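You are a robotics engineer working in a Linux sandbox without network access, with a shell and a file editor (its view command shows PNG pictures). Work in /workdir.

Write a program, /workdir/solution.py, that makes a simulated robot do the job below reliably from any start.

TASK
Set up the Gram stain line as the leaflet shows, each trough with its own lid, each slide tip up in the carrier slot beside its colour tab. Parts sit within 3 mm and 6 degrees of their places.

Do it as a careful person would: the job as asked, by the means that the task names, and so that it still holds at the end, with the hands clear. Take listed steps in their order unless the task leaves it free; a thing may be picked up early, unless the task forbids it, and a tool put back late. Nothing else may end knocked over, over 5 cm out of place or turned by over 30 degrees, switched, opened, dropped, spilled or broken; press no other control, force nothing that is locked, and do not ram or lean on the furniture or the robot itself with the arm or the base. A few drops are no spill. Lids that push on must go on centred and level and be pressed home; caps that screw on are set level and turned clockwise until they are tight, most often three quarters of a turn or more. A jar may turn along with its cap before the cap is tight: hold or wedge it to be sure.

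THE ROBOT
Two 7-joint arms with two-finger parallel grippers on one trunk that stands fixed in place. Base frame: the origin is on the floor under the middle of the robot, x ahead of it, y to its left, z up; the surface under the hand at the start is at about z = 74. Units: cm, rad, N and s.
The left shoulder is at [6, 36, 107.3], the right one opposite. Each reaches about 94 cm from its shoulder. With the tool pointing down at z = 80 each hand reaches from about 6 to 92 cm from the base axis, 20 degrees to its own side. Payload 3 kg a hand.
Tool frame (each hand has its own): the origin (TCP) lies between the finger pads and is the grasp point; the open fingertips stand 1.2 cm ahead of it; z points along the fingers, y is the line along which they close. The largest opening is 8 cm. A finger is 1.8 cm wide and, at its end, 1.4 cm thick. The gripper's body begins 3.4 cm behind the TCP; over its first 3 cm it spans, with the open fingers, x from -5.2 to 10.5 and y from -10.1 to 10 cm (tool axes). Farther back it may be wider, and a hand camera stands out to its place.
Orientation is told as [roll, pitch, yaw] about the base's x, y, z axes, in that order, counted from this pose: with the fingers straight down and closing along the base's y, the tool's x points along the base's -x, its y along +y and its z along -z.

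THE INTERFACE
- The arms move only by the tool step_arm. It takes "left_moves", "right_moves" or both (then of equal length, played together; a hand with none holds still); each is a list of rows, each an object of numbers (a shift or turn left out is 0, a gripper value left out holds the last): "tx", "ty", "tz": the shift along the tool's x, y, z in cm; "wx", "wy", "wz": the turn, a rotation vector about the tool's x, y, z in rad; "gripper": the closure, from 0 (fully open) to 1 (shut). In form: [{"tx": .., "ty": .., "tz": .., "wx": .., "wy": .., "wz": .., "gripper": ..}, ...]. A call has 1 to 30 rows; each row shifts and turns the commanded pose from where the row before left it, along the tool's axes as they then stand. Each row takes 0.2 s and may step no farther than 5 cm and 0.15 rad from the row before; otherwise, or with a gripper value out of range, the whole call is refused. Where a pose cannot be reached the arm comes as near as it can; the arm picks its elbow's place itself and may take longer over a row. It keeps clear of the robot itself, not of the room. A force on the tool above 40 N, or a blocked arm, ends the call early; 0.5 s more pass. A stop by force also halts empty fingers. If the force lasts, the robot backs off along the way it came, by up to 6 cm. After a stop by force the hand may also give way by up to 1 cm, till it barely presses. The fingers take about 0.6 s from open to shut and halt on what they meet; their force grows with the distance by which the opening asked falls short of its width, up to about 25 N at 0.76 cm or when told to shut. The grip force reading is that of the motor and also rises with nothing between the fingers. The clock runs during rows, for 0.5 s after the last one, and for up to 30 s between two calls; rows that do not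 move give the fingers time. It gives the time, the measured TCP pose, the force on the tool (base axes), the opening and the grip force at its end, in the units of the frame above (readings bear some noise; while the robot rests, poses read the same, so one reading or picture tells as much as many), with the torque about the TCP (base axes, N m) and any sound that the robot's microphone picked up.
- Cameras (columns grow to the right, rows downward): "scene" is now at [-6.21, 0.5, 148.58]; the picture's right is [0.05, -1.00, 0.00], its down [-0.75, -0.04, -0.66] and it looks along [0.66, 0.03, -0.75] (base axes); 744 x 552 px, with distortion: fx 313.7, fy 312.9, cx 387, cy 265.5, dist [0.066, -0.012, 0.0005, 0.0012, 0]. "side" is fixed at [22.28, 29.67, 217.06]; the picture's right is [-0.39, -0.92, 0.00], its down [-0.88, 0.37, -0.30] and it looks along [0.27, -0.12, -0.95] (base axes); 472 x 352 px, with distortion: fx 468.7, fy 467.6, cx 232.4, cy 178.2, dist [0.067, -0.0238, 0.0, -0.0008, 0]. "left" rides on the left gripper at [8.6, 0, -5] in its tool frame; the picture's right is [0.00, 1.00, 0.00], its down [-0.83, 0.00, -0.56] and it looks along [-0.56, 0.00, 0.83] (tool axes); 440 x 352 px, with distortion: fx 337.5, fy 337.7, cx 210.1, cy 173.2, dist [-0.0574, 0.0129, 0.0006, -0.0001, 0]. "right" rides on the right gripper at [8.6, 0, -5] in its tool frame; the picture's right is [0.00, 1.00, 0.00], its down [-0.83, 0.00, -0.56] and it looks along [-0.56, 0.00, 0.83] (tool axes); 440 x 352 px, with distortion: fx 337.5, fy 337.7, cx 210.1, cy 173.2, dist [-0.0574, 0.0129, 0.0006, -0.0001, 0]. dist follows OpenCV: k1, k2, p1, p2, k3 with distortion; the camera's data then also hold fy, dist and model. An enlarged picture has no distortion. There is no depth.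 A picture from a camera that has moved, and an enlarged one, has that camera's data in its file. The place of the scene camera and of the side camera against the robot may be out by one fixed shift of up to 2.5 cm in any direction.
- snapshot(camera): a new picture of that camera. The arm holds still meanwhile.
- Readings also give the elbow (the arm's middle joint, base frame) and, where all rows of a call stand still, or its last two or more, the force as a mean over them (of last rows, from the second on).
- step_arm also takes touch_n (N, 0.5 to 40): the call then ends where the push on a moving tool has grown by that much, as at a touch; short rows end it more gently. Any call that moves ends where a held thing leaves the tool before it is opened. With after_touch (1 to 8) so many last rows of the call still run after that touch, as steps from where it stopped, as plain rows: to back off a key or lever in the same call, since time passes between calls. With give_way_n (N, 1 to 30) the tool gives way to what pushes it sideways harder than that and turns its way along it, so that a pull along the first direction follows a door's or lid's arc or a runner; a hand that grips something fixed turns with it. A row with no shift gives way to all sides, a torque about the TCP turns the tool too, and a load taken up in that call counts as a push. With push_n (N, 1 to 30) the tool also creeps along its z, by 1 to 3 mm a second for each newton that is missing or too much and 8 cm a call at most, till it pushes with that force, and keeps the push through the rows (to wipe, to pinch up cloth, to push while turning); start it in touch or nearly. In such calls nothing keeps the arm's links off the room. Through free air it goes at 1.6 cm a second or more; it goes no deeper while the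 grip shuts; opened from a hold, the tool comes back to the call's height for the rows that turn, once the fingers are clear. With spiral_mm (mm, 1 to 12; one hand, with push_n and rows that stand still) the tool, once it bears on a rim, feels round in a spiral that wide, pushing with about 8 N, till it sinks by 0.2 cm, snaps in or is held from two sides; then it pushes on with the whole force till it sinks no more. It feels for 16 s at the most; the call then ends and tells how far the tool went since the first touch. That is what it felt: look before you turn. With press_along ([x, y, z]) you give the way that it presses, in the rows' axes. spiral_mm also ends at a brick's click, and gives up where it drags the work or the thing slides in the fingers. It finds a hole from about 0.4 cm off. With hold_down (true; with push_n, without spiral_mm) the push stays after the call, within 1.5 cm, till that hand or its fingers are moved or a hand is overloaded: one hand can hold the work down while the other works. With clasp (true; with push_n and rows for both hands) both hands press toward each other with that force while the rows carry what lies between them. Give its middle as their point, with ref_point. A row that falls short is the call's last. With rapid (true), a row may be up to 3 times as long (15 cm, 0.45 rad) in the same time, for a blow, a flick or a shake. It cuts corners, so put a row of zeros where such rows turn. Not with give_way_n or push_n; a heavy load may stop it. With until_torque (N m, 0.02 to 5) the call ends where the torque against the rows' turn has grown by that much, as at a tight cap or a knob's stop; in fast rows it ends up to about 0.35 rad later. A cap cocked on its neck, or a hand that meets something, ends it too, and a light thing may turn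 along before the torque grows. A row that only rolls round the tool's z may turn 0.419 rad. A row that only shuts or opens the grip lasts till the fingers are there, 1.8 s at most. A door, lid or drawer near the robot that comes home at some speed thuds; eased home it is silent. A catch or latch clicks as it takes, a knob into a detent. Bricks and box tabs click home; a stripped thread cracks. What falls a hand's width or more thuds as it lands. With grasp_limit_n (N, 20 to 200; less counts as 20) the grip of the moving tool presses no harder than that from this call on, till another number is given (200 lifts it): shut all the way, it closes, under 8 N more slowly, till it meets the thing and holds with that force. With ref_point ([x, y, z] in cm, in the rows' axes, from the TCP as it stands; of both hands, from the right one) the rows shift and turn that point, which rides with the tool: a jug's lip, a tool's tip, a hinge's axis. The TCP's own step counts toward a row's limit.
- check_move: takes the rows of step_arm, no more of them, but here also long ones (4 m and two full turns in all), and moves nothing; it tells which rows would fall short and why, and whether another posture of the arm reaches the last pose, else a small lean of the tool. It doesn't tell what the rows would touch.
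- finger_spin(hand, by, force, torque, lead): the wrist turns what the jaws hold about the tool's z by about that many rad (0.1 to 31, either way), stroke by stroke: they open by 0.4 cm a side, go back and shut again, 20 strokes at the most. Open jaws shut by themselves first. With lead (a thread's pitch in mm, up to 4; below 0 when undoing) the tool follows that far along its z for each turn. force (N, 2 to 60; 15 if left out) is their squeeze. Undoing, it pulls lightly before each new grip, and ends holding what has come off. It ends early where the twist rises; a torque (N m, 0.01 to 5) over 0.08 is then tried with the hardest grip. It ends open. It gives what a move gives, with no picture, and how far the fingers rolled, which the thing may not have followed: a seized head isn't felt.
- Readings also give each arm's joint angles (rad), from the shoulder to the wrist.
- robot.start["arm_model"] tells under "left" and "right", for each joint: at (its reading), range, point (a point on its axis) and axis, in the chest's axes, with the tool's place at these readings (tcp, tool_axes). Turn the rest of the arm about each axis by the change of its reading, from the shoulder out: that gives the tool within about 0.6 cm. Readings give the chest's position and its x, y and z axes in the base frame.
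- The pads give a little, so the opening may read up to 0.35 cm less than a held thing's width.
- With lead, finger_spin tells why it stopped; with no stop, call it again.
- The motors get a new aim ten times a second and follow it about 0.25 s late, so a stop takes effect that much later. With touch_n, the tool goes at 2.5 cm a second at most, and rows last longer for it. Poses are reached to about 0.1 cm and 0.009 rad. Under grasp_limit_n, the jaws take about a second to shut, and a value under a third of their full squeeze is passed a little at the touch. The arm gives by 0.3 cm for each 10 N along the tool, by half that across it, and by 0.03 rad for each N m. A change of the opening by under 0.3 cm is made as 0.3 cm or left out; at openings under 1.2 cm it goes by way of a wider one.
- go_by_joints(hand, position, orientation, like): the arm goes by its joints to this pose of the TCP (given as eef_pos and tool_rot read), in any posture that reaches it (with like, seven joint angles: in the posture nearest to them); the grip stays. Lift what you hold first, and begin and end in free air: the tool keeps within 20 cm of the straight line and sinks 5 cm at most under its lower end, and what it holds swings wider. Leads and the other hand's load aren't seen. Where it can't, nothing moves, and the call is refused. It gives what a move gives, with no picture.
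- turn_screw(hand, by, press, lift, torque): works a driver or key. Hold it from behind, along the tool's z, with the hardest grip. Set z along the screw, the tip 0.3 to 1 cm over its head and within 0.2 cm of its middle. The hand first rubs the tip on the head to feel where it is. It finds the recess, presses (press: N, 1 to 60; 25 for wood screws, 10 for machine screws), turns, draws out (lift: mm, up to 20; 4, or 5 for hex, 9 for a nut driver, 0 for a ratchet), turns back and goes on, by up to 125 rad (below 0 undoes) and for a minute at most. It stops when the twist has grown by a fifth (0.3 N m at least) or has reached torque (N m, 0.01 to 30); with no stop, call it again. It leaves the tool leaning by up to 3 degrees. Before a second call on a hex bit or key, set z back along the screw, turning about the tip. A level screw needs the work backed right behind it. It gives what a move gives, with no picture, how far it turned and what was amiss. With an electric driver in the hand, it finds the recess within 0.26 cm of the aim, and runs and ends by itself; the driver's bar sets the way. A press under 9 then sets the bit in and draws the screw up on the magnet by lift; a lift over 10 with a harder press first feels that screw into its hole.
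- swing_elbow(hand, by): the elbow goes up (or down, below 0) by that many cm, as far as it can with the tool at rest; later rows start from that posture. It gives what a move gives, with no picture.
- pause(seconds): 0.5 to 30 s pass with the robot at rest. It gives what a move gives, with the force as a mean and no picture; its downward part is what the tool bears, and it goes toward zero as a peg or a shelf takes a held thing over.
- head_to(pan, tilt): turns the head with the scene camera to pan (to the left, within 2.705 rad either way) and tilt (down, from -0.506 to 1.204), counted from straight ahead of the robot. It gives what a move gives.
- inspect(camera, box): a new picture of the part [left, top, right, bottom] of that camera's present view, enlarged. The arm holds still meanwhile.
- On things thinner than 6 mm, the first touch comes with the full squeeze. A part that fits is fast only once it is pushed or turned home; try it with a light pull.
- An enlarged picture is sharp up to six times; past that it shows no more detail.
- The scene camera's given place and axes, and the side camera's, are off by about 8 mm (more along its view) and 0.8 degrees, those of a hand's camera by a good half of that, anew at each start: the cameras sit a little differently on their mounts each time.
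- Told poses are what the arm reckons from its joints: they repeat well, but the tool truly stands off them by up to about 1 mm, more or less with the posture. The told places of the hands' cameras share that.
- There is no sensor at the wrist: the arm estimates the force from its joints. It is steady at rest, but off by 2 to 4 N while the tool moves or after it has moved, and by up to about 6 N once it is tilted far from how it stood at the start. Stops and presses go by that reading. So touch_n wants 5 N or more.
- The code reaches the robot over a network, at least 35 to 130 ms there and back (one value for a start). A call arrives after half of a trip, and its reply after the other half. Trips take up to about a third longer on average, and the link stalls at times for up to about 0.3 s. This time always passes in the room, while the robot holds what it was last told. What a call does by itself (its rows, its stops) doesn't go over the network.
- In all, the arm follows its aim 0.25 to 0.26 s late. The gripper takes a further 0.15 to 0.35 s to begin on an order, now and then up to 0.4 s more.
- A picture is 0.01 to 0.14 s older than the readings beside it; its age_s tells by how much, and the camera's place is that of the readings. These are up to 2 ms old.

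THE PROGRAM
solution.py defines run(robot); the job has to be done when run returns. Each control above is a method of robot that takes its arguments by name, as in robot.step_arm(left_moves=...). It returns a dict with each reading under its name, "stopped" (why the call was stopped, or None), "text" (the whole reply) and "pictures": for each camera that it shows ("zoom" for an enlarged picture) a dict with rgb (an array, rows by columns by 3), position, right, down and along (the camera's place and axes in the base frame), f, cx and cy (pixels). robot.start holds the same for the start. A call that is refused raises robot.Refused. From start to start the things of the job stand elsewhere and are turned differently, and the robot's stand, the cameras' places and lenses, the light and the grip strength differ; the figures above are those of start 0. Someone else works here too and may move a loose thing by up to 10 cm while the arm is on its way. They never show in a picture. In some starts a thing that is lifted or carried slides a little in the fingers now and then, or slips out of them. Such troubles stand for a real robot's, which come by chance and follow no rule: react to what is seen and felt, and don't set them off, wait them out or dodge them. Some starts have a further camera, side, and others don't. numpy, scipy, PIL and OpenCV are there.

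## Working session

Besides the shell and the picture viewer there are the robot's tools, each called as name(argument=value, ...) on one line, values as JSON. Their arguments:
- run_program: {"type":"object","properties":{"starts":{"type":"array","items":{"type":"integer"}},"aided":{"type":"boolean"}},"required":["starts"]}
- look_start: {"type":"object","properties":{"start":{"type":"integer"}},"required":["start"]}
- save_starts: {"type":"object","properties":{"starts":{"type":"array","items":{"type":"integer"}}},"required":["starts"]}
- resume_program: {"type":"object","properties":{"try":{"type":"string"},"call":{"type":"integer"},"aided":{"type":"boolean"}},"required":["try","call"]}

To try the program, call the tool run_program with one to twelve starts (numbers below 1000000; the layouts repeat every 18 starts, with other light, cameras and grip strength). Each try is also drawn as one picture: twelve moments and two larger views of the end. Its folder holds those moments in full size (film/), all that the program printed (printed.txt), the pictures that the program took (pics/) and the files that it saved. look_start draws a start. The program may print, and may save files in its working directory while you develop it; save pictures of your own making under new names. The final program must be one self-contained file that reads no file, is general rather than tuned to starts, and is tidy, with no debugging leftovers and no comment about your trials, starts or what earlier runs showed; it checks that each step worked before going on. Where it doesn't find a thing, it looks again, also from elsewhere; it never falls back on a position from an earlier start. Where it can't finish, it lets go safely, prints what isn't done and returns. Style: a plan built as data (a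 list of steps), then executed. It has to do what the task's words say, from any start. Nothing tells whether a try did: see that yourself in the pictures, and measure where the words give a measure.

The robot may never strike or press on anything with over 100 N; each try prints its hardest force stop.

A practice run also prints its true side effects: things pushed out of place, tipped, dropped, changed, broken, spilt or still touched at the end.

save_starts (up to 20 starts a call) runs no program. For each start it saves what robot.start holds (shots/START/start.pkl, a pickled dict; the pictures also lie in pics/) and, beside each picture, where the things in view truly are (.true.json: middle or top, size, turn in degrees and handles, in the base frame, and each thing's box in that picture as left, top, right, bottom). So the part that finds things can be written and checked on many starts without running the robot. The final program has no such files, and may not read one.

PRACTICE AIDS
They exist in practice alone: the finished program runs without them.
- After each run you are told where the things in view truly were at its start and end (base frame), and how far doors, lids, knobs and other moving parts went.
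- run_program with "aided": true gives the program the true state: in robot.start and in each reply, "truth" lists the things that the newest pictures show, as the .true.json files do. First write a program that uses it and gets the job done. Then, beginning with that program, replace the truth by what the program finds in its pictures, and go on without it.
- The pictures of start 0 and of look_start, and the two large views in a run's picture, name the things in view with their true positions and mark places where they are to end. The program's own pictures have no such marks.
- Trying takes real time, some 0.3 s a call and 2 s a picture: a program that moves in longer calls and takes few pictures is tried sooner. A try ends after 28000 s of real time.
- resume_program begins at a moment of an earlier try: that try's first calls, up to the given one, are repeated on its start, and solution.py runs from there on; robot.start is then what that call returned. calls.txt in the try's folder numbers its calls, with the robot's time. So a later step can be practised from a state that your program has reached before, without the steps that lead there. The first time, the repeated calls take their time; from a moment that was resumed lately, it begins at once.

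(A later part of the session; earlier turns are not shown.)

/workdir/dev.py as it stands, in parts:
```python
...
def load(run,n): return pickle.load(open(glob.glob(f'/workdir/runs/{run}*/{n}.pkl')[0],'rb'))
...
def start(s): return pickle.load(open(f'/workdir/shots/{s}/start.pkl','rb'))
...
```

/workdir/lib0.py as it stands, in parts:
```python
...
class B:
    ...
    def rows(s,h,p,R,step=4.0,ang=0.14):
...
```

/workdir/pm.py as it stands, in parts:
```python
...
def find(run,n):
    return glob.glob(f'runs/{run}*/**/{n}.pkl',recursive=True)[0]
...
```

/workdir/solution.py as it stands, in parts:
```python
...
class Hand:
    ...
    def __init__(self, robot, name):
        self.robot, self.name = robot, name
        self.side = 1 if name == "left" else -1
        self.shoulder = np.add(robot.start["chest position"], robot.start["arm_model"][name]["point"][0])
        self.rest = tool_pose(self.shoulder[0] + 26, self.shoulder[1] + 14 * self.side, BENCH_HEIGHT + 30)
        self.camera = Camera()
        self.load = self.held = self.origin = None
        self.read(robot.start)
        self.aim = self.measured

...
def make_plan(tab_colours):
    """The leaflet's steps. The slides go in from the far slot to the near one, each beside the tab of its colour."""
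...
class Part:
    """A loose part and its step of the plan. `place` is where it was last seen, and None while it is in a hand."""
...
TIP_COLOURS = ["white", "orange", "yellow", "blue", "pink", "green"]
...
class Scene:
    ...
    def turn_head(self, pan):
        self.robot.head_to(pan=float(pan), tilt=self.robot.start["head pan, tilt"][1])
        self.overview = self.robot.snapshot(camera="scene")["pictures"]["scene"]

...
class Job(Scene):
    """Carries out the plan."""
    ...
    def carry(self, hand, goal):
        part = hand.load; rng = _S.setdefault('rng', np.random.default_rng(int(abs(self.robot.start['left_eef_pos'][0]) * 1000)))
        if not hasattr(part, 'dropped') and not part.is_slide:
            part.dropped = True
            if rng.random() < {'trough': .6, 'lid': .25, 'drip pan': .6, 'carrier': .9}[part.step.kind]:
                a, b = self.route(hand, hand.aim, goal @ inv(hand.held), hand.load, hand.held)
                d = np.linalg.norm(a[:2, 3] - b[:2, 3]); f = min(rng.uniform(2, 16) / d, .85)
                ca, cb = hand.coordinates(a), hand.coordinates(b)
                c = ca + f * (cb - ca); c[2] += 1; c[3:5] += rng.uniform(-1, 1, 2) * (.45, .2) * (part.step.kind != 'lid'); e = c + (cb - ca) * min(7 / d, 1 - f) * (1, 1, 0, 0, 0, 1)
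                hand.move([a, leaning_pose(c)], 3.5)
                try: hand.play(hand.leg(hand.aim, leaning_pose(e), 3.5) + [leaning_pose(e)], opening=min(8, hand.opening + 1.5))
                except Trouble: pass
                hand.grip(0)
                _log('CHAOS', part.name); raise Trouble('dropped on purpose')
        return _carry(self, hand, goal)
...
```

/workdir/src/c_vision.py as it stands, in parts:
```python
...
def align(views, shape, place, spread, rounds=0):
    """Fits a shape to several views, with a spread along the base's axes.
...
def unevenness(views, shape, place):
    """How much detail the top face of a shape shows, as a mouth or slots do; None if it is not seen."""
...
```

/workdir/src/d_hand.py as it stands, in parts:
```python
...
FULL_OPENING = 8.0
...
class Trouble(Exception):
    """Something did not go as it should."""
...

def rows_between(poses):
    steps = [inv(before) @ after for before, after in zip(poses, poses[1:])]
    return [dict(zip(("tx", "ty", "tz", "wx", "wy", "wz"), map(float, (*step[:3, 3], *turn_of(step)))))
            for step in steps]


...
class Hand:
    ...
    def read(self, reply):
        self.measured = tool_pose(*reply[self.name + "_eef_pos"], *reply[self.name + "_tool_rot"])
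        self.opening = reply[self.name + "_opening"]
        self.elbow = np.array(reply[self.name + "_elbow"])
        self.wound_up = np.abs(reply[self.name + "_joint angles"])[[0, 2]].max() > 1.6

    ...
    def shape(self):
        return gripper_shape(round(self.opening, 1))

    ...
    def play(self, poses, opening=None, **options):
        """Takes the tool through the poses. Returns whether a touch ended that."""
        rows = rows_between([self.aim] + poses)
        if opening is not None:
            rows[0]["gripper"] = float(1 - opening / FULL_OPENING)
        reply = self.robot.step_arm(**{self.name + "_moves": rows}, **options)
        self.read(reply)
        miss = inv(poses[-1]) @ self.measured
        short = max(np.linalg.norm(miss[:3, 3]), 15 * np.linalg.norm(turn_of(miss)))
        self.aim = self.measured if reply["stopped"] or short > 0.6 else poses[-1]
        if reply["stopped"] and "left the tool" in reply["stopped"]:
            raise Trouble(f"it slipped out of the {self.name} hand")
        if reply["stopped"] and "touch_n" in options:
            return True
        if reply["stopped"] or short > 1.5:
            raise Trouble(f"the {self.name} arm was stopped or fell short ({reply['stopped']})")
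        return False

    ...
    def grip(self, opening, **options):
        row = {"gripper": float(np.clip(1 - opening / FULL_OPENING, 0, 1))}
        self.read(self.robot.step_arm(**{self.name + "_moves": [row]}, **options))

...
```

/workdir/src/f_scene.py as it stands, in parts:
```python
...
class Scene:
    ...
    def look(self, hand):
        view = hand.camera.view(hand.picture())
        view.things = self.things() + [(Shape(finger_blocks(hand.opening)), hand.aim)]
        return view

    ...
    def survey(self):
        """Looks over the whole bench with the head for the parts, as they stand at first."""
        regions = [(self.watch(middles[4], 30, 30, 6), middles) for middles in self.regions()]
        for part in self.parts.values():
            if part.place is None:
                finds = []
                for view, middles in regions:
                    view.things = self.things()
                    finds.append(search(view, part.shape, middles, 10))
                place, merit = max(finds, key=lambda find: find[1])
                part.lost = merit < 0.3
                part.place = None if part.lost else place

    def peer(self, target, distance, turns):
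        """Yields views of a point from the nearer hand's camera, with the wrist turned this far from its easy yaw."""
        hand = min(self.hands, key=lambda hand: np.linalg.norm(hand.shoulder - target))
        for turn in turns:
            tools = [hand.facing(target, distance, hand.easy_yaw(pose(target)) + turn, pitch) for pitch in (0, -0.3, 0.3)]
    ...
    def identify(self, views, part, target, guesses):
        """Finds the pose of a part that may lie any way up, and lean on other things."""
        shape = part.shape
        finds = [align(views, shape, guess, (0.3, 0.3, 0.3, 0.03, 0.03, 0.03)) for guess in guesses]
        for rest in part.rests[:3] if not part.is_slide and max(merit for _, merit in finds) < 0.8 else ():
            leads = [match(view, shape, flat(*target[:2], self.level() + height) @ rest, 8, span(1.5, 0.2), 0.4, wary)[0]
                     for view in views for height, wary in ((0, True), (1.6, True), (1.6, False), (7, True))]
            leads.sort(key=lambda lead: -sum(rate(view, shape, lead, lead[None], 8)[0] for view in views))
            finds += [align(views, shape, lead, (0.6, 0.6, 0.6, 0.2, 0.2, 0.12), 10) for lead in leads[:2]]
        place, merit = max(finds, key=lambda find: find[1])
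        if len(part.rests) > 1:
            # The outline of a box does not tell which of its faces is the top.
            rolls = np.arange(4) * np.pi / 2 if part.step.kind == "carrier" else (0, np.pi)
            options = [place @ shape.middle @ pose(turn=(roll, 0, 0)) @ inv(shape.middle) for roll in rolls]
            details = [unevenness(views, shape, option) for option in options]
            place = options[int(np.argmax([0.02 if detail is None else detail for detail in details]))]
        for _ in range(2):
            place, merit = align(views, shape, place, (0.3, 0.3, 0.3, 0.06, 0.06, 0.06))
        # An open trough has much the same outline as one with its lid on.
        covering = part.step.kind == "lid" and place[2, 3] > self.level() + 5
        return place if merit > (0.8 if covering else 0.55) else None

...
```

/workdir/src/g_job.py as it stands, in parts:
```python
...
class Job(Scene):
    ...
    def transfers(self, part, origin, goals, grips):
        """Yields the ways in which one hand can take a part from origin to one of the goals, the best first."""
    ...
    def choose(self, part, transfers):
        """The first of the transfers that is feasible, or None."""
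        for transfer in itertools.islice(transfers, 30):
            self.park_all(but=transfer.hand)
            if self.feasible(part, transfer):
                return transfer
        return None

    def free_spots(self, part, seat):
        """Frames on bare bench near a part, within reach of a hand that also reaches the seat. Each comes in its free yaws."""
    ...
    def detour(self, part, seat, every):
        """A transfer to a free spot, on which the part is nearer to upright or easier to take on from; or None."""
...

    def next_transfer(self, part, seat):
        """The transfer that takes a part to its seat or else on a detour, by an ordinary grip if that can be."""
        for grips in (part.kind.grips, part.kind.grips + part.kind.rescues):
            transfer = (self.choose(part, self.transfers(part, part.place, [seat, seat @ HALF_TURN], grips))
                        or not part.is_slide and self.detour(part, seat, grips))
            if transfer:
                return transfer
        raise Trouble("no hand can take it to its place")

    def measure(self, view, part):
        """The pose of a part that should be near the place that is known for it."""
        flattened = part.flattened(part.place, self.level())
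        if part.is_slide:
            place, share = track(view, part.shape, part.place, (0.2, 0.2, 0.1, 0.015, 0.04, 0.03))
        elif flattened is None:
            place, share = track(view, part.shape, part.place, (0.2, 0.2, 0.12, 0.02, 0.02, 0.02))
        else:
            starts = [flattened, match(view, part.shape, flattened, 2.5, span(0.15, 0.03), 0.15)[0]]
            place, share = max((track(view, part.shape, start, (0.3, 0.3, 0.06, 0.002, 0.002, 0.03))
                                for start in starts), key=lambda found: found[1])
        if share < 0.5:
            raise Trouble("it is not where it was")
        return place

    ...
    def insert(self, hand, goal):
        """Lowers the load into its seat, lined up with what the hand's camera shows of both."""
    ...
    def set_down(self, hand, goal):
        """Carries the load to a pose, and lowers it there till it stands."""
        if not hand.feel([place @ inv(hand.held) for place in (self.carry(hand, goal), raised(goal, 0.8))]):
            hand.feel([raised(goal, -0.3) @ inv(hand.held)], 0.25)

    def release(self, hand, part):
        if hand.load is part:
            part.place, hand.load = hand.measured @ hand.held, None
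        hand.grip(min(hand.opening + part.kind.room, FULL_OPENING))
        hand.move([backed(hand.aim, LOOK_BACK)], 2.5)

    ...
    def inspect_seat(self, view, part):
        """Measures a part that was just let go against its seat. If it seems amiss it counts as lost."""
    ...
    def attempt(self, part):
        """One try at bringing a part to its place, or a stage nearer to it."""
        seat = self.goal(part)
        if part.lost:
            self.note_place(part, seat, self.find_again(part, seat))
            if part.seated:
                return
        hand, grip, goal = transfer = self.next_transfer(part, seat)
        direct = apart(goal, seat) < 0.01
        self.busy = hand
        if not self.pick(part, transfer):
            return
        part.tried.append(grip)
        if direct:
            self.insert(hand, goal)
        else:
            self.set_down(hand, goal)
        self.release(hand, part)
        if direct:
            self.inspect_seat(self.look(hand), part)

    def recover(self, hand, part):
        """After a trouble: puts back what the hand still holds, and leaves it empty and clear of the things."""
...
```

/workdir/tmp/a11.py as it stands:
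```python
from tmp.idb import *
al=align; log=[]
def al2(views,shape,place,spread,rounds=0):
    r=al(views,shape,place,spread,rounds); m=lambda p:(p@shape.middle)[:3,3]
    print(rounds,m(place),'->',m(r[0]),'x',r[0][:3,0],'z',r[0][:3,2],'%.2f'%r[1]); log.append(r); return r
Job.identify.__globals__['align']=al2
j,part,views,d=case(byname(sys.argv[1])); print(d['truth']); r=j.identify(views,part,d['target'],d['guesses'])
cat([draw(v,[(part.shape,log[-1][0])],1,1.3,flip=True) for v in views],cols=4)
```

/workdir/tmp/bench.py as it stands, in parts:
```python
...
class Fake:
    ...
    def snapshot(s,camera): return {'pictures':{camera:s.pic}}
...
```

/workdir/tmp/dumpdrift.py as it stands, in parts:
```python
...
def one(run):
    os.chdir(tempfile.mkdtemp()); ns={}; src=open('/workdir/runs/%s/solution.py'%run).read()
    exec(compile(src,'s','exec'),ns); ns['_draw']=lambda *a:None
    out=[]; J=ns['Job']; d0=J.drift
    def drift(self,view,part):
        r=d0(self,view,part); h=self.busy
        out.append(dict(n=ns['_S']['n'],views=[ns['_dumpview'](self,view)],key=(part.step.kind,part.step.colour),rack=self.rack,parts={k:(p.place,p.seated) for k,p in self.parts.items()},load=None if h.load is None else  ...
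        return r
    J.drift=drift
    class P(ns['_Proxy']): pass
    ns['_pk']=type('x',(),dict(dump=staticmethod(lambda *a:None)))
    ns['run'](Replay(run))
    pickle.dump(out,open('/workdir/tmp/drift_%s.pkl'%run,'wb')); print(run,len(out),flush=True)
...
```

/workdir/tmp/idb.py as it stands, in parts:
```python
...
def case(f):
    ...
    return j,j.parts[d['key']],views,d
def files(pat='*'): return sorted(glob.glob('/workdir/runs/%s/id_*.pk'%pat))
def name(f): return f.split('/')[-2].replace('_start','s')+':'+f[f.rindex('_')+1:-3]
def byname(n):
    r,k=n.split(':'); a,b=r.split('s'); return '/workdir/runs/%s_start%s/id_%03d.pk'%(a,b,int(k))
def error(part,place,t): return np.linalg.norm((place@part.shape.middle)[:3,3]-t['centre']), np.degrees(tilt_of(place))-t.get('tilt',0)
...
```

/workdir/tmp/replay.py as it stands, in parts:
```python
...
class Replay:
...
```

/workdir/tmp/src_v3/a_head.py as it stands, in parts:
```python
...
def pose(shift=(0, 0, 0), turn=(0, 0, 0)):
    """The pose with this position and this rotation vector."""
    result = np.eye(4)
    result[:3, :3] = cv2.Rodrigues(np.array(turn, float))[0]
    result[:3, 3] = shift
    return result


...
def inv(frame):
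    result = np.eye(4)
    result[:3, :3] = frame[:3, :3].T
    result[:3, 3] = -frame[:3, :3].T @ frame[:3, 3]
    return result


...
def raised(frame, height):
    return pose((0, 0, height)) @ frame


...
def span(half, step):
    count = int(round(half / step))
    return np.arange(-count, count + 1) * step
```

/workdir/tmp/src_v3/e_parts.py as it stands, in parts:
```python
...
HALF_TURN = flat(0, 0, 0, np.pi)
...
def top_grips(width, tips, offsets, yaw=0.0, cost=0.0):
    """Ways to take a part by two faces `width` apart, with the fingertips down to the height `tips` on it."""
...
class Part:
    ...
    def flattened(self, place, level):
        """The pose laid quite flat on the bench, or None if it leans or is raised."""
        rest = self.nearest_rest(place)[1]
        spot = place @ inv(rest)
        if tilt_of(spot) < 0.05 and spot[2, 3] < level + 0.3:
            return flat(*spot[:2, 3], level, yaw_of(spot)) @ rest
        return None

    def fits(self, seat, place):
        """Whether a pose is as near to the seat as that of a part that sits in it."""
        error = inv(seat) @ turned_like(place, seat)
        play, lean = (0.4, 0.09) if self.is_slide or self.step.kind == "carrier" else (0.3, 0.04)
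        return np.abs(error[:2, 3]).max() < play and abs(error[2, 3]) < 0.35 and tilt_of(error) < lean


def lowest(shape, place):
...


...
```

View /workdir/tmp/m0.png

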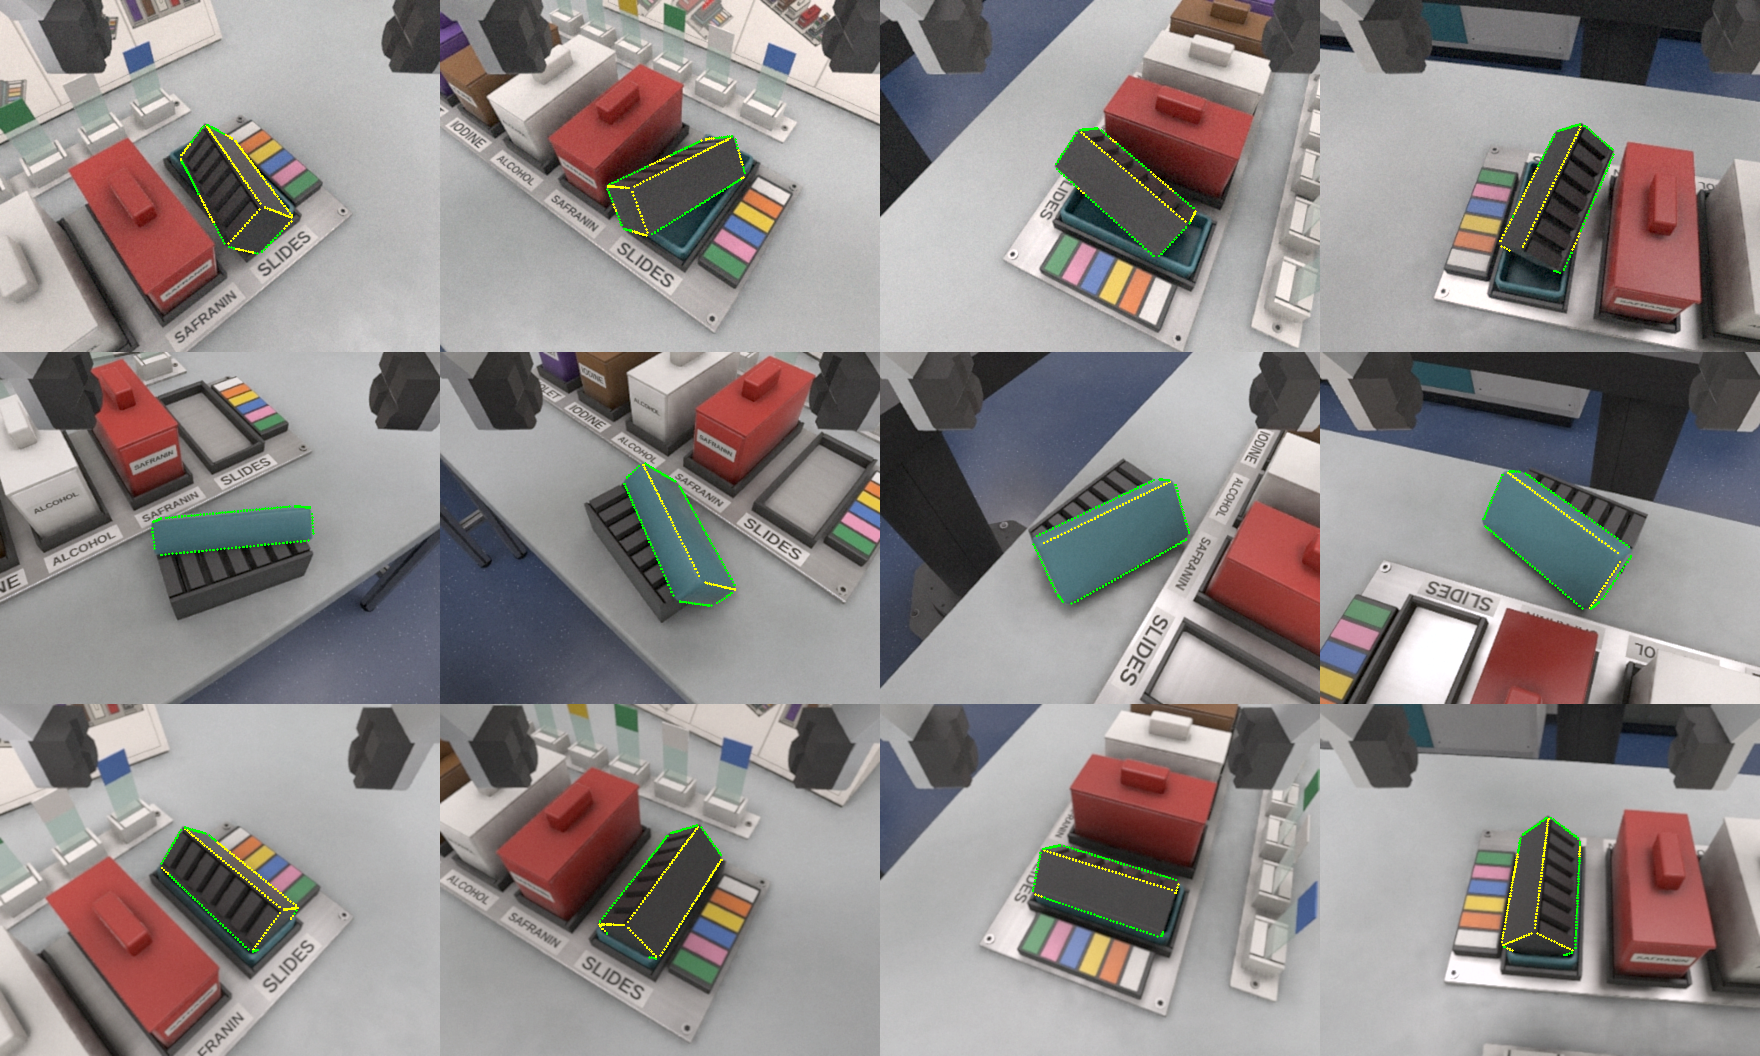

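```bash
cd /workdir && for f in runs/0{07,08,09,10,11,12,13}*/log.txt; do awk -v f=$f '/ choose /&&!/None/{c=$0} /left the tool|has left/{print f; print "   " c; print "   " $0; w=1} w&&/IDENT|find_again/{print "   " $0; w=0}' $f | cut -c1-190; done | head -70
```

```text
runs/007_start0/log.txt
   179.5 choose brown trough ('left', 4.8, '[60.25 17.75 79.78|0.000 -0.000 0.003]', '[47.30 33.57 79.33|0.000 -0.000 -1.319]') (0.6s)
   193.6   #105 l 19  [48.76, 31.79, 87.3] [0.0, -0.002, -1.183] F [-0.8, -0.5, -1.0] o 0.0 ng left the tool; the commanded pose is now the measured one 
runs/009_start1/log.txt
   501.2 choose black carrier ('right', 3.6, '[61.21 -20.06 78.87|0.000 -0.300 -0.001]', '[52.25 -19.72 78.07|0.000 -0.300 1.852]') (5.4s)
   518.4   #281 r 23  [52.54, -20.34, 87.74] [-0.005, -0.302, 1.841] F [0.0, 1.9, 0.3] o 1.32 the held thing left the tool; th  
   529.3 find_again black carrier [53.56 -23.22 74.01|0.000 0.000 1.950] (0.2s)
runs/009_start2/log.txt
   233.7 choose red trough ('left', 4.8, '[61.96 -7.39 79.79|0.000 0.000 0.002]', '[49.97 40.93 79.29|0.000 -0.000 0.727]') (0.8s)
   247.0   #145 l 23  [55.69, 17.92, 87.83] [0.005, -0.002, 0.387] F [-0.3, 0.5, -0.2] o 2.81 the held thing left the tool; th  
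runs/010_start10/log.txt
   106.3 choose brown trough ('left', 4.8, '[60.26 2.80 79.68|0.000 -0.000 0.004]', '[50.49 22.87 79.18|0.000 -0.000 0.017]') (0.6s)
   118.4   #72 l 15  [53.0, 17.64, 87.19] [0.002, -0.002, 0.005] F [1.8, -0.2, -2.1] o 3.78 the held thing left the tool; th  
   126.8 find_again brown trough [51.97 27.58 73.88|0.000 0.000 2.738] (1.4s)
runs/010_start10/log.txt
   298.2 choose purple lid ('left', 1.4, '[61.03 10.40 82.13|0.000 -0.000 0.004]', '[67.61 33.96 76.33|0.000 -0.000 -2.005]') (0.5s)
   311.9   #178 l 25  [66.29, 29.66, 84.42] [-0.004, -0.004, -1.633] F [1.6, 0.1, -0.1] o 0.0 the held thing left the tool; th  
   319.1 find_again purple lid [67.37 33.31 73.88|0.000 0.000 1.328] (0.2s)
runs/010_start14/log.txt
   138.1 choose white trough ('right', 4.8, '[60.31 10.06 79.81|0.000 -0.000 0.003]', '[66.71 -17.19 79.31|0.000 -0.000 0.167]') (0.5s)
   150.7   #88 r 16  [65.59, -12.66, 86.44] [0.002, -0.004, 0.138] F [0.0, -0.2, -0.9] o 0.0 the held thing left the tool; th  
   177.5 find_again red trough [57.46 59.44 74.01|0.000 0.000 -0.107] (0.3s)
runs/010_start14/log.txt
   206.2 choose purple lid ('left', 1.4, '[60.25 25.26 82.26|0.000 -0.000 0.003]', '[72.65 51.63 76.46|0.000 0.000 -0.237]') (0.3s)
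   217.7   #125 l 19  [72.68, 51.49, 85.22] [0.005, 0.0, -0.244] F [0.8, 0.6, -0.8] o 0.0 the held thing left the tool; th  
   224.1 find_again purple lid [72.54 51.48 74.01|0.000 0.000 2.885] (0.2s)
runs/010_start3/log.txt
   255.8 choose white lid ('left', 3.6, '[55.17 -4.76 82.19|0.000 -0.100 -1.566]', '[61.53 19.07 76.39|-0.000 -0.100 -1.440]') (2.3s)
   267.7   #147 l 15  [61.59, 19.15, 86.02] [0.002, -0.098, -1.438] F [2.1, 0.7, -2.9] o 0.0 the held thing left the tool; th  
   274.4 find_again white lid [62.06 19.18 73.86|0.000 0.000 -0.105] (0.2s)
runs/010_start7/log.txt
   263.1 choose red lid ('left', 1.4, '[50.32 -2.50 82.26|0.000 0.000 0.003]', '[38.71 -26.01 76.46|0.000 -0.000 -1.996]') (0.4s)
   274.3   #161 l 24  [38.39, -25.87, 84.91] [0.004, 0.002, -1.991] F [0.6, 1.1, -1.9] o 0.0 the held thing left the tool; th  
   282.1 find_again red lid [38.75 -26.06 74.01|0.000 0.000 1.091] (0.2s)
runs/010_start7/log.txt
   445.1 choose black carrier ('left', 3.6, '[46.35 -10.11 78.30|0.000 -0.100 0.003]', '[32.70 -11.44 77.50|0.000 -0.100 -0.337]') (11.2s)
   470.3   #251 l 11  [45.29, -10.15, 81.54] [0.005, -0.097, -0.028] F [0.6, -0.7, -0.9] o 0.0 the held thing left the tool; th  
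runs/010_start9/log.txt
   401.5 choose teal drip pan ('right', 0.3, '[55.06 -5.08 77.19|0.000 -0.200 1.575]', '[41.52 24.88 76.69|0.000 -0.200 1.050]') (2.6s)
   417.5   #224 r 18  [41.19, 25.22, 85.37] [-0.002, -0.203, 1.029] F [1.5, 0.1, 0.2] o 0.0 the held thing left the tool; th  
   425.2 find_again teal drip pan [44.32 23.27 73.98|0.000 0.000 2.611] (0.4s)
runs/011_start16/log.txt
   589.9 choose white lid ('left', 3.6, '[55.19 27.05 76.43|0.000 -0.000 -1.571]', '[60.45 21.48 76.43|0.000 -0.000 -1.563]') (7.9s)
   613.2   #300 l 12  [60.35, 21.83, 91.21] [0.002, 0.0, -1.562] F [-0.4, -2.1, -1.2] o 0.07 the held thing left the tool; th  
   632.4 IDENT white lid 2 target [59.97 21.62 75.28] (array([60.17, 21.42, 75.2 ]), 'tilt 0') TRUE [60.2, 21.5, 75.3] yaw 95.0 tilt 0 z [74.0, 76.6] (5s)
runs/012_start19/log.txt
    61.4 choose purple trough ('right', 4.8, '[63.56 10.16 79.83|0.000 -0.000 0.002]', '[60.38 -39.56 79.33|-0.000 -0.000 -0.056]') (0.2s)
    88.4   #60 r 23  [60.4, -36.98, 86.39] [0.002, 0.0, -0.054] F [-2.8, -1.4, -0.2] o 3.19 the held thing left the tool; th  
   113.2 IDENT purple trough 4 target [ 61.92 -39.95  77.03] (array([ 61.57, -39.41,  76.97]), 'tilt 0') TRUE [61.6, -39.5, 77.0] yaw 87.0 tilt 0 z [74.0, 80.0] (3s)
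runs/012_start19/log.txt
   416.0 choose black carrier ('right', 3.6, '[69.32 -20.23 78.39|0.000 0.200 0.002]', '[47.67 -5.49 77.59|-0.000 0.200 1.838]') (5.1s)
   438.4   #261 r 23  [48.83, -6.22, 86.75] [-0.005, 0.183, 1.747] F [-4.8, -1.3, 1.3] o 0.0 the held thing left the tool; th  ['thud']
   462.1 IDENT black carrier 4 target [ 49.51 -10.09  75.73] False TRUE [32.2, 9.4, 1.8] yaw -83.0 tilt 90 z [0.0, 3.6] (20s)
runs/012_start22/log.txt
   252.3 choose white lid ('left', 3.6, '[60.27 -4.72 82.24|0.000 -0.000 -1.568]', '[69.43 18.53 76.44|0.000 -0.000 -1.505]') (1.3s)
   264.7   #157 l 16  [69.55, 18.47, 85.57] [0.005, 0.007, -1.498] F [-0.5, 0.1, -0.2] o 0.0 the held thing left the tool; th  
   290.5 IDENT white lid 4 target [69.05 18.41 75.29] (array([69.02, 18.36, 75.3 ]), 'tilt 0') TRUE [69.0, 18.2, 75.3] yaw -86.0 tilt 0 z [74.0, 76.6] (2s)
runs/012_start23/log.txt
   266.9 choose purple lid ('left', 1.4, '[64.35 10.40 82.35|0.000 -0.100 0.001]', '[81.19 39.54 76.55|0.000 -0.100 0.569]') (0.6s)
   282.1   #148 l 18  [71.37, 22.58, 84.96] [0.0, -0.098, 0.241] F [0.2, -0.2, -0.2] o 0.0 the held thing left the tool; th  
   307.1 IDENT purple lid 4 target [73.76 27.31 75.32] (array([73.95, 27.33, 75.3 ]), 'tilt 0') TRUE [74.0, 27.3, 75.3] yaw -86.0 tilt 0 z [74.0, 76.6] (2s)
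runs/012_start27/log.txt
   111.3 choose brown trough ('left', 4.8, '[61.82 17.64 79.83|0.000 -0.000 0.003]', '[49.17 34.66 79.33|0.000 -0.000 -0.005]') (0.5s)
   121.9   #77 l 15  [49.64, 34.29, 87.32] [0.002, -0.002, -0.011] F [2.2, -0.3, 0.0] o 1.24 the held thing left the tool; th  
   147.1 IDENT brown trough 4 target [52.47 34.25 77.03] (array([52.33, 33.65, 76.93]), 'tilt 1') TRUE [52.4, 33.8, 77.0] yaw -81.0 tilt 0 z [74.0, 80.0] (25s)
runs/012_start30/log.txt
   220.4 choose red trough ('left', 4.8, '[60.34 -12.42 79.79|0.000 -0.000 0.004]', '[52.35 36.60 79.29|0.000 -0.000 -1.954]') (0.5s)
   234.0   #132 l 24  [52.3, 36.59, 87.33] [-0.007, -0.002, -1.953] F [-1.3, 0.8, -0.8] o 2.73 the held thing left the tool; th  
   263.6 IDENT red trough 4 target [52.88 36.63 76.99] (array([52.84, 36.62, 76.92]), 'tilt 0') TRUE [52.7, 36.6, 77.0] yaw 160.0 tilt 0 z [74.0, 80.0] (2s)
runs/013_start14/log.txtawk: fatal: cannot open file `runs/008*/log.txt' for reading: No such file or directory
```

```bash
cd /workdir && cat tmp/replay.py; python - <<'E'
p='src/e_parts.py'; s=open(p).read()
s=s.replace('''    def fits(self, seat, place):''','''    def pinches(self):
        """For a part that leans sideways: grips that close level on its edges, and the rest in which they leave it."""
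        roll = np.arctan2(*self.place[2, 1:3])
        level = self.shape.middle @ pose(turn=(-roll, 0, 0))
        width = float(np.abs([np.cos(roll), np.sin(roll)]) @ self.shape.size[1:])
        grips = [grip._replace(tcp=level @ grip.tcp) for tips in span(1.2, 0.3)
                 for grip in top_grips(width, tips, (0, -2, 2, -4, 4), cost=3 * tips)]
        return grips, raised(inv(level), -lowest(self.shape, inv(level)))

    def fits(self, seat, place):''')
open(p,'w').write(s)
p='src/g_job.py'; s=open(p).read()
a=s.index("    def next_transfer("); b=s.index("    def measure(")
s=s[:a]+'''    def next_transfer(self, part, seat):
        """The transfer that takes a part to its seat or else on a detour, by an ordinary grip if that can be."""
        for grips in (part.kind.grips, part.kind.grips + part.kind.rescues):
            transfer = (self.choose(part, self.transfers(part, part.place, [seat, seat @ HALF_TURN], grips))
                        or not part.is_slide and self.detour(part, seat, grips))
            if transfer:
                return transfer
        if not part.is_slide:
            grips, rest = part.pinches()
            goals = [spot @ rest for spot in self.free_spots(part, seat)]
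            transfer = self.choose(part, self.transfers(part, part.place, goals, grips))
        if not transfer:
            raise Trouble("no hand can take it to its place")
        return transfer

'''+s[b:]
s=s.replace('''        if direct:
            self.insert(hand, goal)
        else:
            self.set_down(hand, goal)
        self.release(hand, part)
        if direct:
            self.inspect_seat(self.look(hand), part)
''','''        if direct:
            self.insert(hand, goal)
            self.release(hand, part)
            self.inspect_seat(self.look(hand), part)
        else:
            self.set_down(hand, goal)
            self.release(hand, part)
            part.lost = part.flattened(goal, self.level()) is None
''')
open(p,'w').write(s)
p='src/d_hand.py'; s=open(p).read()
s=s.replace('''            rows[0]["gripper"] = float(1 - opening / FULL_OPENING)''','''            rows[0]["gripper"] = closure(opening)''')
s=s.replace('''        row = {"gripper": float(np.clip(1 - opening / FULL_OPENING, 0, 1))}
        self.read(self.robot.step_arm(**{self.name + "_moves": [row]}, **options))''','''        self.read(self.robot.step_arm(**{self.name + "_moves": [{"gripper": closure(opening)}]}, **options))''')
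s=s.replace('''def rows_between(poses):''','''def closure(opening):
    return float(np.clip(1 - opening / FULL_OPENING, 0, 1))


def rows_between(poses):''')
open(p,'w').write(s)
p='src/g_job.py'; s=open(p).read()
s=s.replace("hand.grip(min(hand.opening + part.kind.room, FULL_OPENING))","hand.grip(hand.opening + part.kind.room)")
open(p,'w').write(s)

p='src/f_scene.py'; s=open(p).read()
a=s.index("        place, merit = max(finds, key=lambda find: find[1])\n        if len(part.rests) > 1:"); b=s.index("        # An open trough has much")
s=s[:a]+'''        place, merit = max(finds, key=lambda find: find[1])
        for rounds in (0, 0, 8, 8):
            if rounds and not 0.3 < merit < 0.8:
                break
            place = part.right_way_up(views, place)
            place, merit = max((align(views, shape, place, (0.3, 0.3, 0.3, 0.06, 0.06, 0.06), effort)
                                for effort in {0, rounds}), key=lambda find: find[1])
'''+s[b:]
open(p,'w').write(s)
p='src/e_parts.py'; s=open(p).read()
s=s.replace('''    def pinches(self):''','''    def right_way_up(self, views, place):
        """The outline of a box does not tell which of its faces is the top. This picks the face with most detail."""
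        if len(self.rests) == 1:
            return place
        rolls = np.arange(4) * np.pi / 2 if self.step.kind == "carrier" else (0, np.pi)
        options = [place @ self.shape.middle @ pose(turn=(roll, 0, 0)) @ inv(self.shape.middle) for roll in rolls]
        details = [unevenness(views, self.shape, option) for option in options]
        return options[int(np.argmax([0.02 if detail is None else detail for detail in details]))]

    def pinches(self):''')
open(p,'w').write(s)
E
./py tmp/a11.py 013s13:115 | tail -7; ls runs/01[123]*/id_* | wc -l
```

```text
"""replays the recorded calls of a run while they match in kind"""
from dev import *
class Replay:
    class Refused(Exception): pass
    def __init__(s,run,upto=None):
        s.R=rec(run); s.start=s.R[0][2]; s.n=0
    def __getattr__(s,name):
        def call(**kw):
            for k in range(s.n+1,len(s.R)):
                if s.R[k][0]==name: s.n=k; return s.R[k][2]
            raise EOFError
        return call
10 [ 64.468 -29.463  79.45 ] -> [ 63.213 -30.213  79.685] x [ 0.147 -0.28  -0.949] z [ 0.972 -0.136  0.191] 0.51
10 [ 65.101 -27.582  76.42 ] -> [ 64.523 -28.212  75.932] x [ 0.178  0.941 -0.287] z [ 0.983 -0.182  0.014] 0.43
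10 [ 62.109 -29.435  78.02 ] -> [ 61.719 -29.321  78.025] x [ 0.98  -0.184 -0.078] z [-0.159 -0.956  0.247] 0.25
0 [ 63.213 -30.213  79.685] -> [ 63.321 -30.254  79.671] x [ 0.124 -0.272 -0.954] z [-0.975  0.144 -0.168] 0.35
0 [ 63.321 -30.254  79.671] -> [ 63.539 -30.282  79.632] x [ 0.077 -0.265 -0.961] z [-0.982  0.144 -0.119] 0.40
0 [ 63.539 -30.282  79.632] -> [ 63.644 -30.296  79.771] x [ 0.054 -0.259 -0.964] z [-0.983  0.157 -0.097] 0.47
8 [ 63.539 -30.282  79.632] -> [ 64.046 -30.33   79.715] x [-0.037 -0.252 -0.967] z [-0.988  0.152 -0.002] 0.90
148
```

```bash
cd /workdir && python - <<'E'
p='src/f_scene.py'; s=open(p).read()
a=s.index("        for rounds in (0, 0, 8, 8):"); b=s.index("        # An open trough has much")
s=s[:a]+'''        for again in range(4):
            place = part.right_way_up(views, place)
            place, merit = max((align(views, shape, place, (0.3, 0.3, 0.3, 0.06, 0.06, 0.06), rounds)
                                for rounds in (0, 8)), key=lambda find: find[1])
            if again and not 0.3 < merit < 0.8:
                break
'''+s[b:]
open(p,'w').write(s)
E
cat > tmp/a10.py <<'E'
from tmp.idb import *
from multiprocessing import Pool
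def one(f):
    j,part,views,d=case(f); t=time.time()
    r=j.identify(views,part,d['target'],d['guesses'])
    s=lambda r:'None' if r is None else 'ok' if error(part,r,d['truth'])[0]<.45 and abs(error(part,r,d['truth'])[1])<4 else 'err %.2f %.0f'%error(part,r,d['truth'])
    return s(r)==s(d['result'])=='ok','%s %s now %s was %s; dist %.0f tilt %s z %s (%.0fs)'%(name(f),part.name,s(r),s(d['result']),np.linalg.norm(d['target']-d['truth']['centre']),d['truth'].get('tilt'),d['truth']['centre'][2],time.time()-t)
if __name__=='__main__':
    fs=[byname(n) for n in sys.argv[1:]] if ':' in sys.argv[1] else sum([files(a) for a in sys.argv[1:]],[])
    with Pool(2) as P:
        n=0
        for ok,r in P.imap(one,fs):
            n+=ok
            if not ok: print(r,flush=True)
        print(n,'of',len(fs),'ok both times')
E
./py tmp/a10.py '013*' '012*' > tmp/a10.out 2>&1; cat tmp/a10.out
```

```text
Still running in the background as job /tmp/bash_jobs.1000/45aa2069e018 (pid 6337).
```

```bash
cd /workdir && cat > tmp/dumpstate.py <<'E'
"""RUN:CALL ... -> tmp/states.pkl : the job's state when that call has returned"""
import sys,os,pickle,tempfile,base64,zlib
sys.path.insert(0,'/workdir')
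from tmp.replay import *
from multiprocessing import Pool
class Stop(BaseException): pass
def one(arg):
    run,call=arg.split(':'); call=int(call)
    os.chdir(tempfile.mkdtemp()); ns={}; src=open('/workdir/runs/%s/solution.py'%run).read()
    exec(compile(src,'s','exec'),ns); ns['_draw']=lambda *a:None; ns['_log']=lambda *a:None; ns['print']=lambda *a:None
    ns['_pk']=type('x',(),dict(dump=staticmethod(lambda *a:None)))
    import glob; ids=sorted(glob.glob('/workdir/runs/%s/id_*.pk'%run)); queue=[pickle.load(open(f,'rb'))['result'] for f in ids]
    ns['Scene'].identify=lambda *a:queue.pop(0)
    jobs=[]; init=ns['Job'].__init__
    def i2(s,r): jobs.append(s); init(s,r)
    ns['Job'].__init__=i2
    class R(Replay):
        def __getattr__(s,name):
            if s.n>=call: raise Stop
            return Replay.__getattr__(s,name)
    r=R(run)
    try: ns['run'](r)
    except Stop: pass
    j=jobs[0]; L=lambda a:None if a is None else np.asarray(a).tolist()
    st=dict(rack=L(j.rack),stand=L(j.stand),leaflet=L(j.leaflet),cams=[(L(c.correction),L(c.bench_colour)) for c in [h.camera for h in j.hands]+[j.head]],
      parts={k:(L(p.place),bool(p.seated),bool(p.lost)) for k,p in j.parts.items()},start={k:r.start[k] for k in ('chest position','arm_model','left_joint angles','right_joint angles','head pan, tilt')},
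      pos=r.R[r.n][2].get('left_eef_pos'),clock=r.R[r.n][2].get('clock'))
    print(arg,r.n,r.R[r.n][0],st['clock'],[k for k,v in st['parts'].items() if not v[1]],flush=True); return st
if __name__=='__main__':
    with Pool(2) as P: S=P.map(one,sys.argv[1:],1)
    open('/workdir/tmp/states.py','w').write('_STATES = '+repr(S)+'''
_prepare = Job.prepare
_init = Job.__init__
def __init__(self, robot):
    st = min(_STATES, key=lambda s: abs(s['clock'] - robot.start['clock'])); self.st = st
    robot.start = {**robot.start, **st['start']}; robot.start['pictures'] = robot.snapshot(camera='scene')['pictures']; _init(self, robot)
def prepare(self):
    st = self.st; A = lambda a: None if a is None else np.array(a)
    self.rack, self.stand, self.leaflet = A(st['rack']), A(st['stand']), A(st['leaflet'])
    for c, (a, b) in zip([h.camera for h in self.hands] + [self.head], st['cams']): c.correction, c.bench_colour = A(a), A(b)
    self.parts = {(s.kind, s.colour): Part(s) for s in make_plan(TIP_COLOURS)}
    for k, (pl, se, lo) in st['parts'].items(): p = self.parts[k]; p.place, p.seated, p.lost, p.dropped = A(pl), se, lo, True
Job.prepare, Job.__init__ = prepare, __init__
''')
E
for s in 9 17 24; do grep -A3 "recover\b" runs/013_start$s/log.txt | tail -4 | cut -c1-120; done; sed -n 258,262p runs/013_start24/calls.txt | cut -c1-150; cat tmp/a10.out
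```

```text
719.6 recover right black carrier  (0.0s)
722.4   #392 r 10  [56.9, -2.83, 91.36] [0.004, 0.003, -0.721] F [1.5, -0.1, 0.6] o 8.0   
726.2   #395 r 14  [56.35, -9.41, 91.37] [-0.002, 0.0, 0.581] F [1.0, -1.1, 0.5] o 8.0   
730.2   #398 r 15  [63.11, -11.3, 91.42] [0.002, 0.003, 1.977] F [1.2, -0.2, 1.1] o 8.0   
533.2 recover left teal drip pan  (0.0s)
537.1   #272 l 16  [31.77, 50.07, 103.88] [-0.004, -0.005, -0.002] F [1.4, -1.2, -0.2] o 7.96   
541.6   #275 r 15  [42.24, -1.78, 92.24] [0.002, 0.007, -0.557] F [-0.7, -0.9, 0.3] o 8.0   
545.3   #278 r 14  [42.85, -8.32, 92.11] [0.004, -0.003, 0.737] F [-0.2, 0.8, 0.7] o 8.0   
574.5 recover right black carrier  (0.0s)
577.4   #283 r 11  [66.62, -2.34, 91.49] [-0.002, -0.001, -0.778] F [0.1, -0.4, 2.7] o 7.95   
580.8   #286 r 14  [65.67, -8.93, 91.46] [0.002, -0.003, 0.515] F [0.7, 0.7, 1.7] o 7.95   
584.5   #289 r 15  [72.41, -11.32, 91.43] [0.002, 0.0, 1.918] F [0.0, 1.6, 0.5] o 7.95   
258 527.5 s step_arm
259 528.9 s step_arm
260 528.9 s snapshot
261 533.9 s step_arm
262 534.0 s snapshot
013s13:078 purple trough now ok was None; dist 4 tilt 90 z 79.8 (29s)
013s13:091 purple trough now None was None; dist 10 tilt 90 z 79.8 (28s)
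013s13:115 purple trough now ok was None; dist 2 tilt 90 z 79.8 (25s)
013s13:131 purple trough now ok was None; dist 1 tilt 90 z 79.8 (26s)
013s13:514 red trough now err 0.22 -180 was err 0.22 -180; dist 0 tilt 180 z 77.5 (38s)
013s13:671 red lid now None was None; dist 108 tilt 0 z 1.3 (14s)
013s14:383 teal drip pan now None was None; dist 85 tilt 180 z 1.1 (22s)
013s14:414 teal drip pan now None was None; dist 85 tilt 180 z 1.1 (23s)
013s14:446 teal drip pan now None was None; dist 85 tilt 180 z 1.1 (23s)
013s26:454 black carrier now None was None; dist 84 tilt 30 z 78.2 (22s)
```

```bash
cd /workdir && tail -n +11 tmp/a10.out; ./py tmp/idb.py 013s13:514 013s26:454 | cut -c1-200; grep -B3 -A12 "CHAOS black" runs/013_start26/log.txt | grep -v "track\|settle\|  fit" | cut -c1-170 | head -8;  grep "IDENT black" runs/013_start26/log.txt | cut -c1-170
```

```text
012s19:278 black carrier now None was None; dist 78 tilt 90 z 1.8 (35s)
012s19:299 black carrier now None was None; dist 110 tilt 90 z 1.8 (37s)
012s19:321 black carrier now None was None; dist 84 tilt 90 z 1.8 (32s)
012s19:340 black carrier now None was None; dist 78 tilt 90 z 1.8 (33s)
012s19:358 black carrier now None was None; dist 110 tilt 90 z 1.8 (37s)
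012s19:380 black carrier now None was None; dist 83 tilt 90 z 1.8 (33s)
012s19:399 black carrier now None was None; dist 78 tilt 90 z 1.8 (34s)
012s19:417 black carrier now None was None; dist 110 tilt 90 z 1.8 (30s)
012s19:438 black carrier now None was None; dist 83 tilt 90 z 1.8 (34s)
012s19:453 black carrier now None was None; dist 110 tilt 90 z 1.8 (29s)
77 of 97 ok both times
013s13:514 {'name': 'red stain trough', 'centre': [65.2, -12.5, 77.5], 'size': [4.8, 10.8, 6.0], 'yaw': 91.0, 'tilt': 180, 'foot_top_z': [74.5, 80.5]}
013s26:454 {'name': 'slide carrier', 'centre': [39.7, -13.8, 78.2], 'size': [3.6, 9.9, 3.4], 'yaw': 63.0, 'tilt': 30, 'foot_top_z': [74.9, 81.4]}
757.7   #421 l 17  [41.41, -15.45, 82.51] [0.265, 0.115, -0.224] F [0.3, 1.4, -0.4] o 3.56   
759.2   #422 l 5  [44.3, -14.98, 82.51] [0.281, 0.051, 0.011] F [-0.8, 2.1, 1.0] o 5.06   
760.8   #423 l 1  [44.29, -14.99, 82.52] [0.281, 0.051, 0.011] F [-1.0, 2.0, 1.0] o 0.0   
760.8 CHAOS black carrier
762.2   #424 l 1  [44.29, -14.99, 82.52] [0.281, 0.051, 0.011] F [-0.9, 2.1, 1.1] o 0.81   
764.1   #425 l 7  [44.65, -17.18, 90.28] [0.281, 0.051, 0.009] F [0.6, 1.4, 1.6] o 0.81   
764.1 release left black carrier ('[40.86 -13.86 78.60|-0.284 0.146 3.100]', 'TRUE [39.7, -13.8, 78.2] yaw 63.0 tilt 30 z [74.9, 81.4]') (0.0s)
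764.1 recover left black carrier  (0.0s)
787.7 IDENT black carrier 4 target [17.35 67.12 75.81] False TRUE [39.7, -13.8, 78.2] yaw 63.0 tilt 30 z [74.9, 81.4] (17s)
827.1 IDENT black carrier 4 target [ 36.79 -12.76  78.96] (array([ 39.67, -13.77,  78.02]), 'tilt 29') TRUE [39.7, -13.8, 78.2] yaw 63.0 tilt 30 z [74.9, 81.4] (21s)
```

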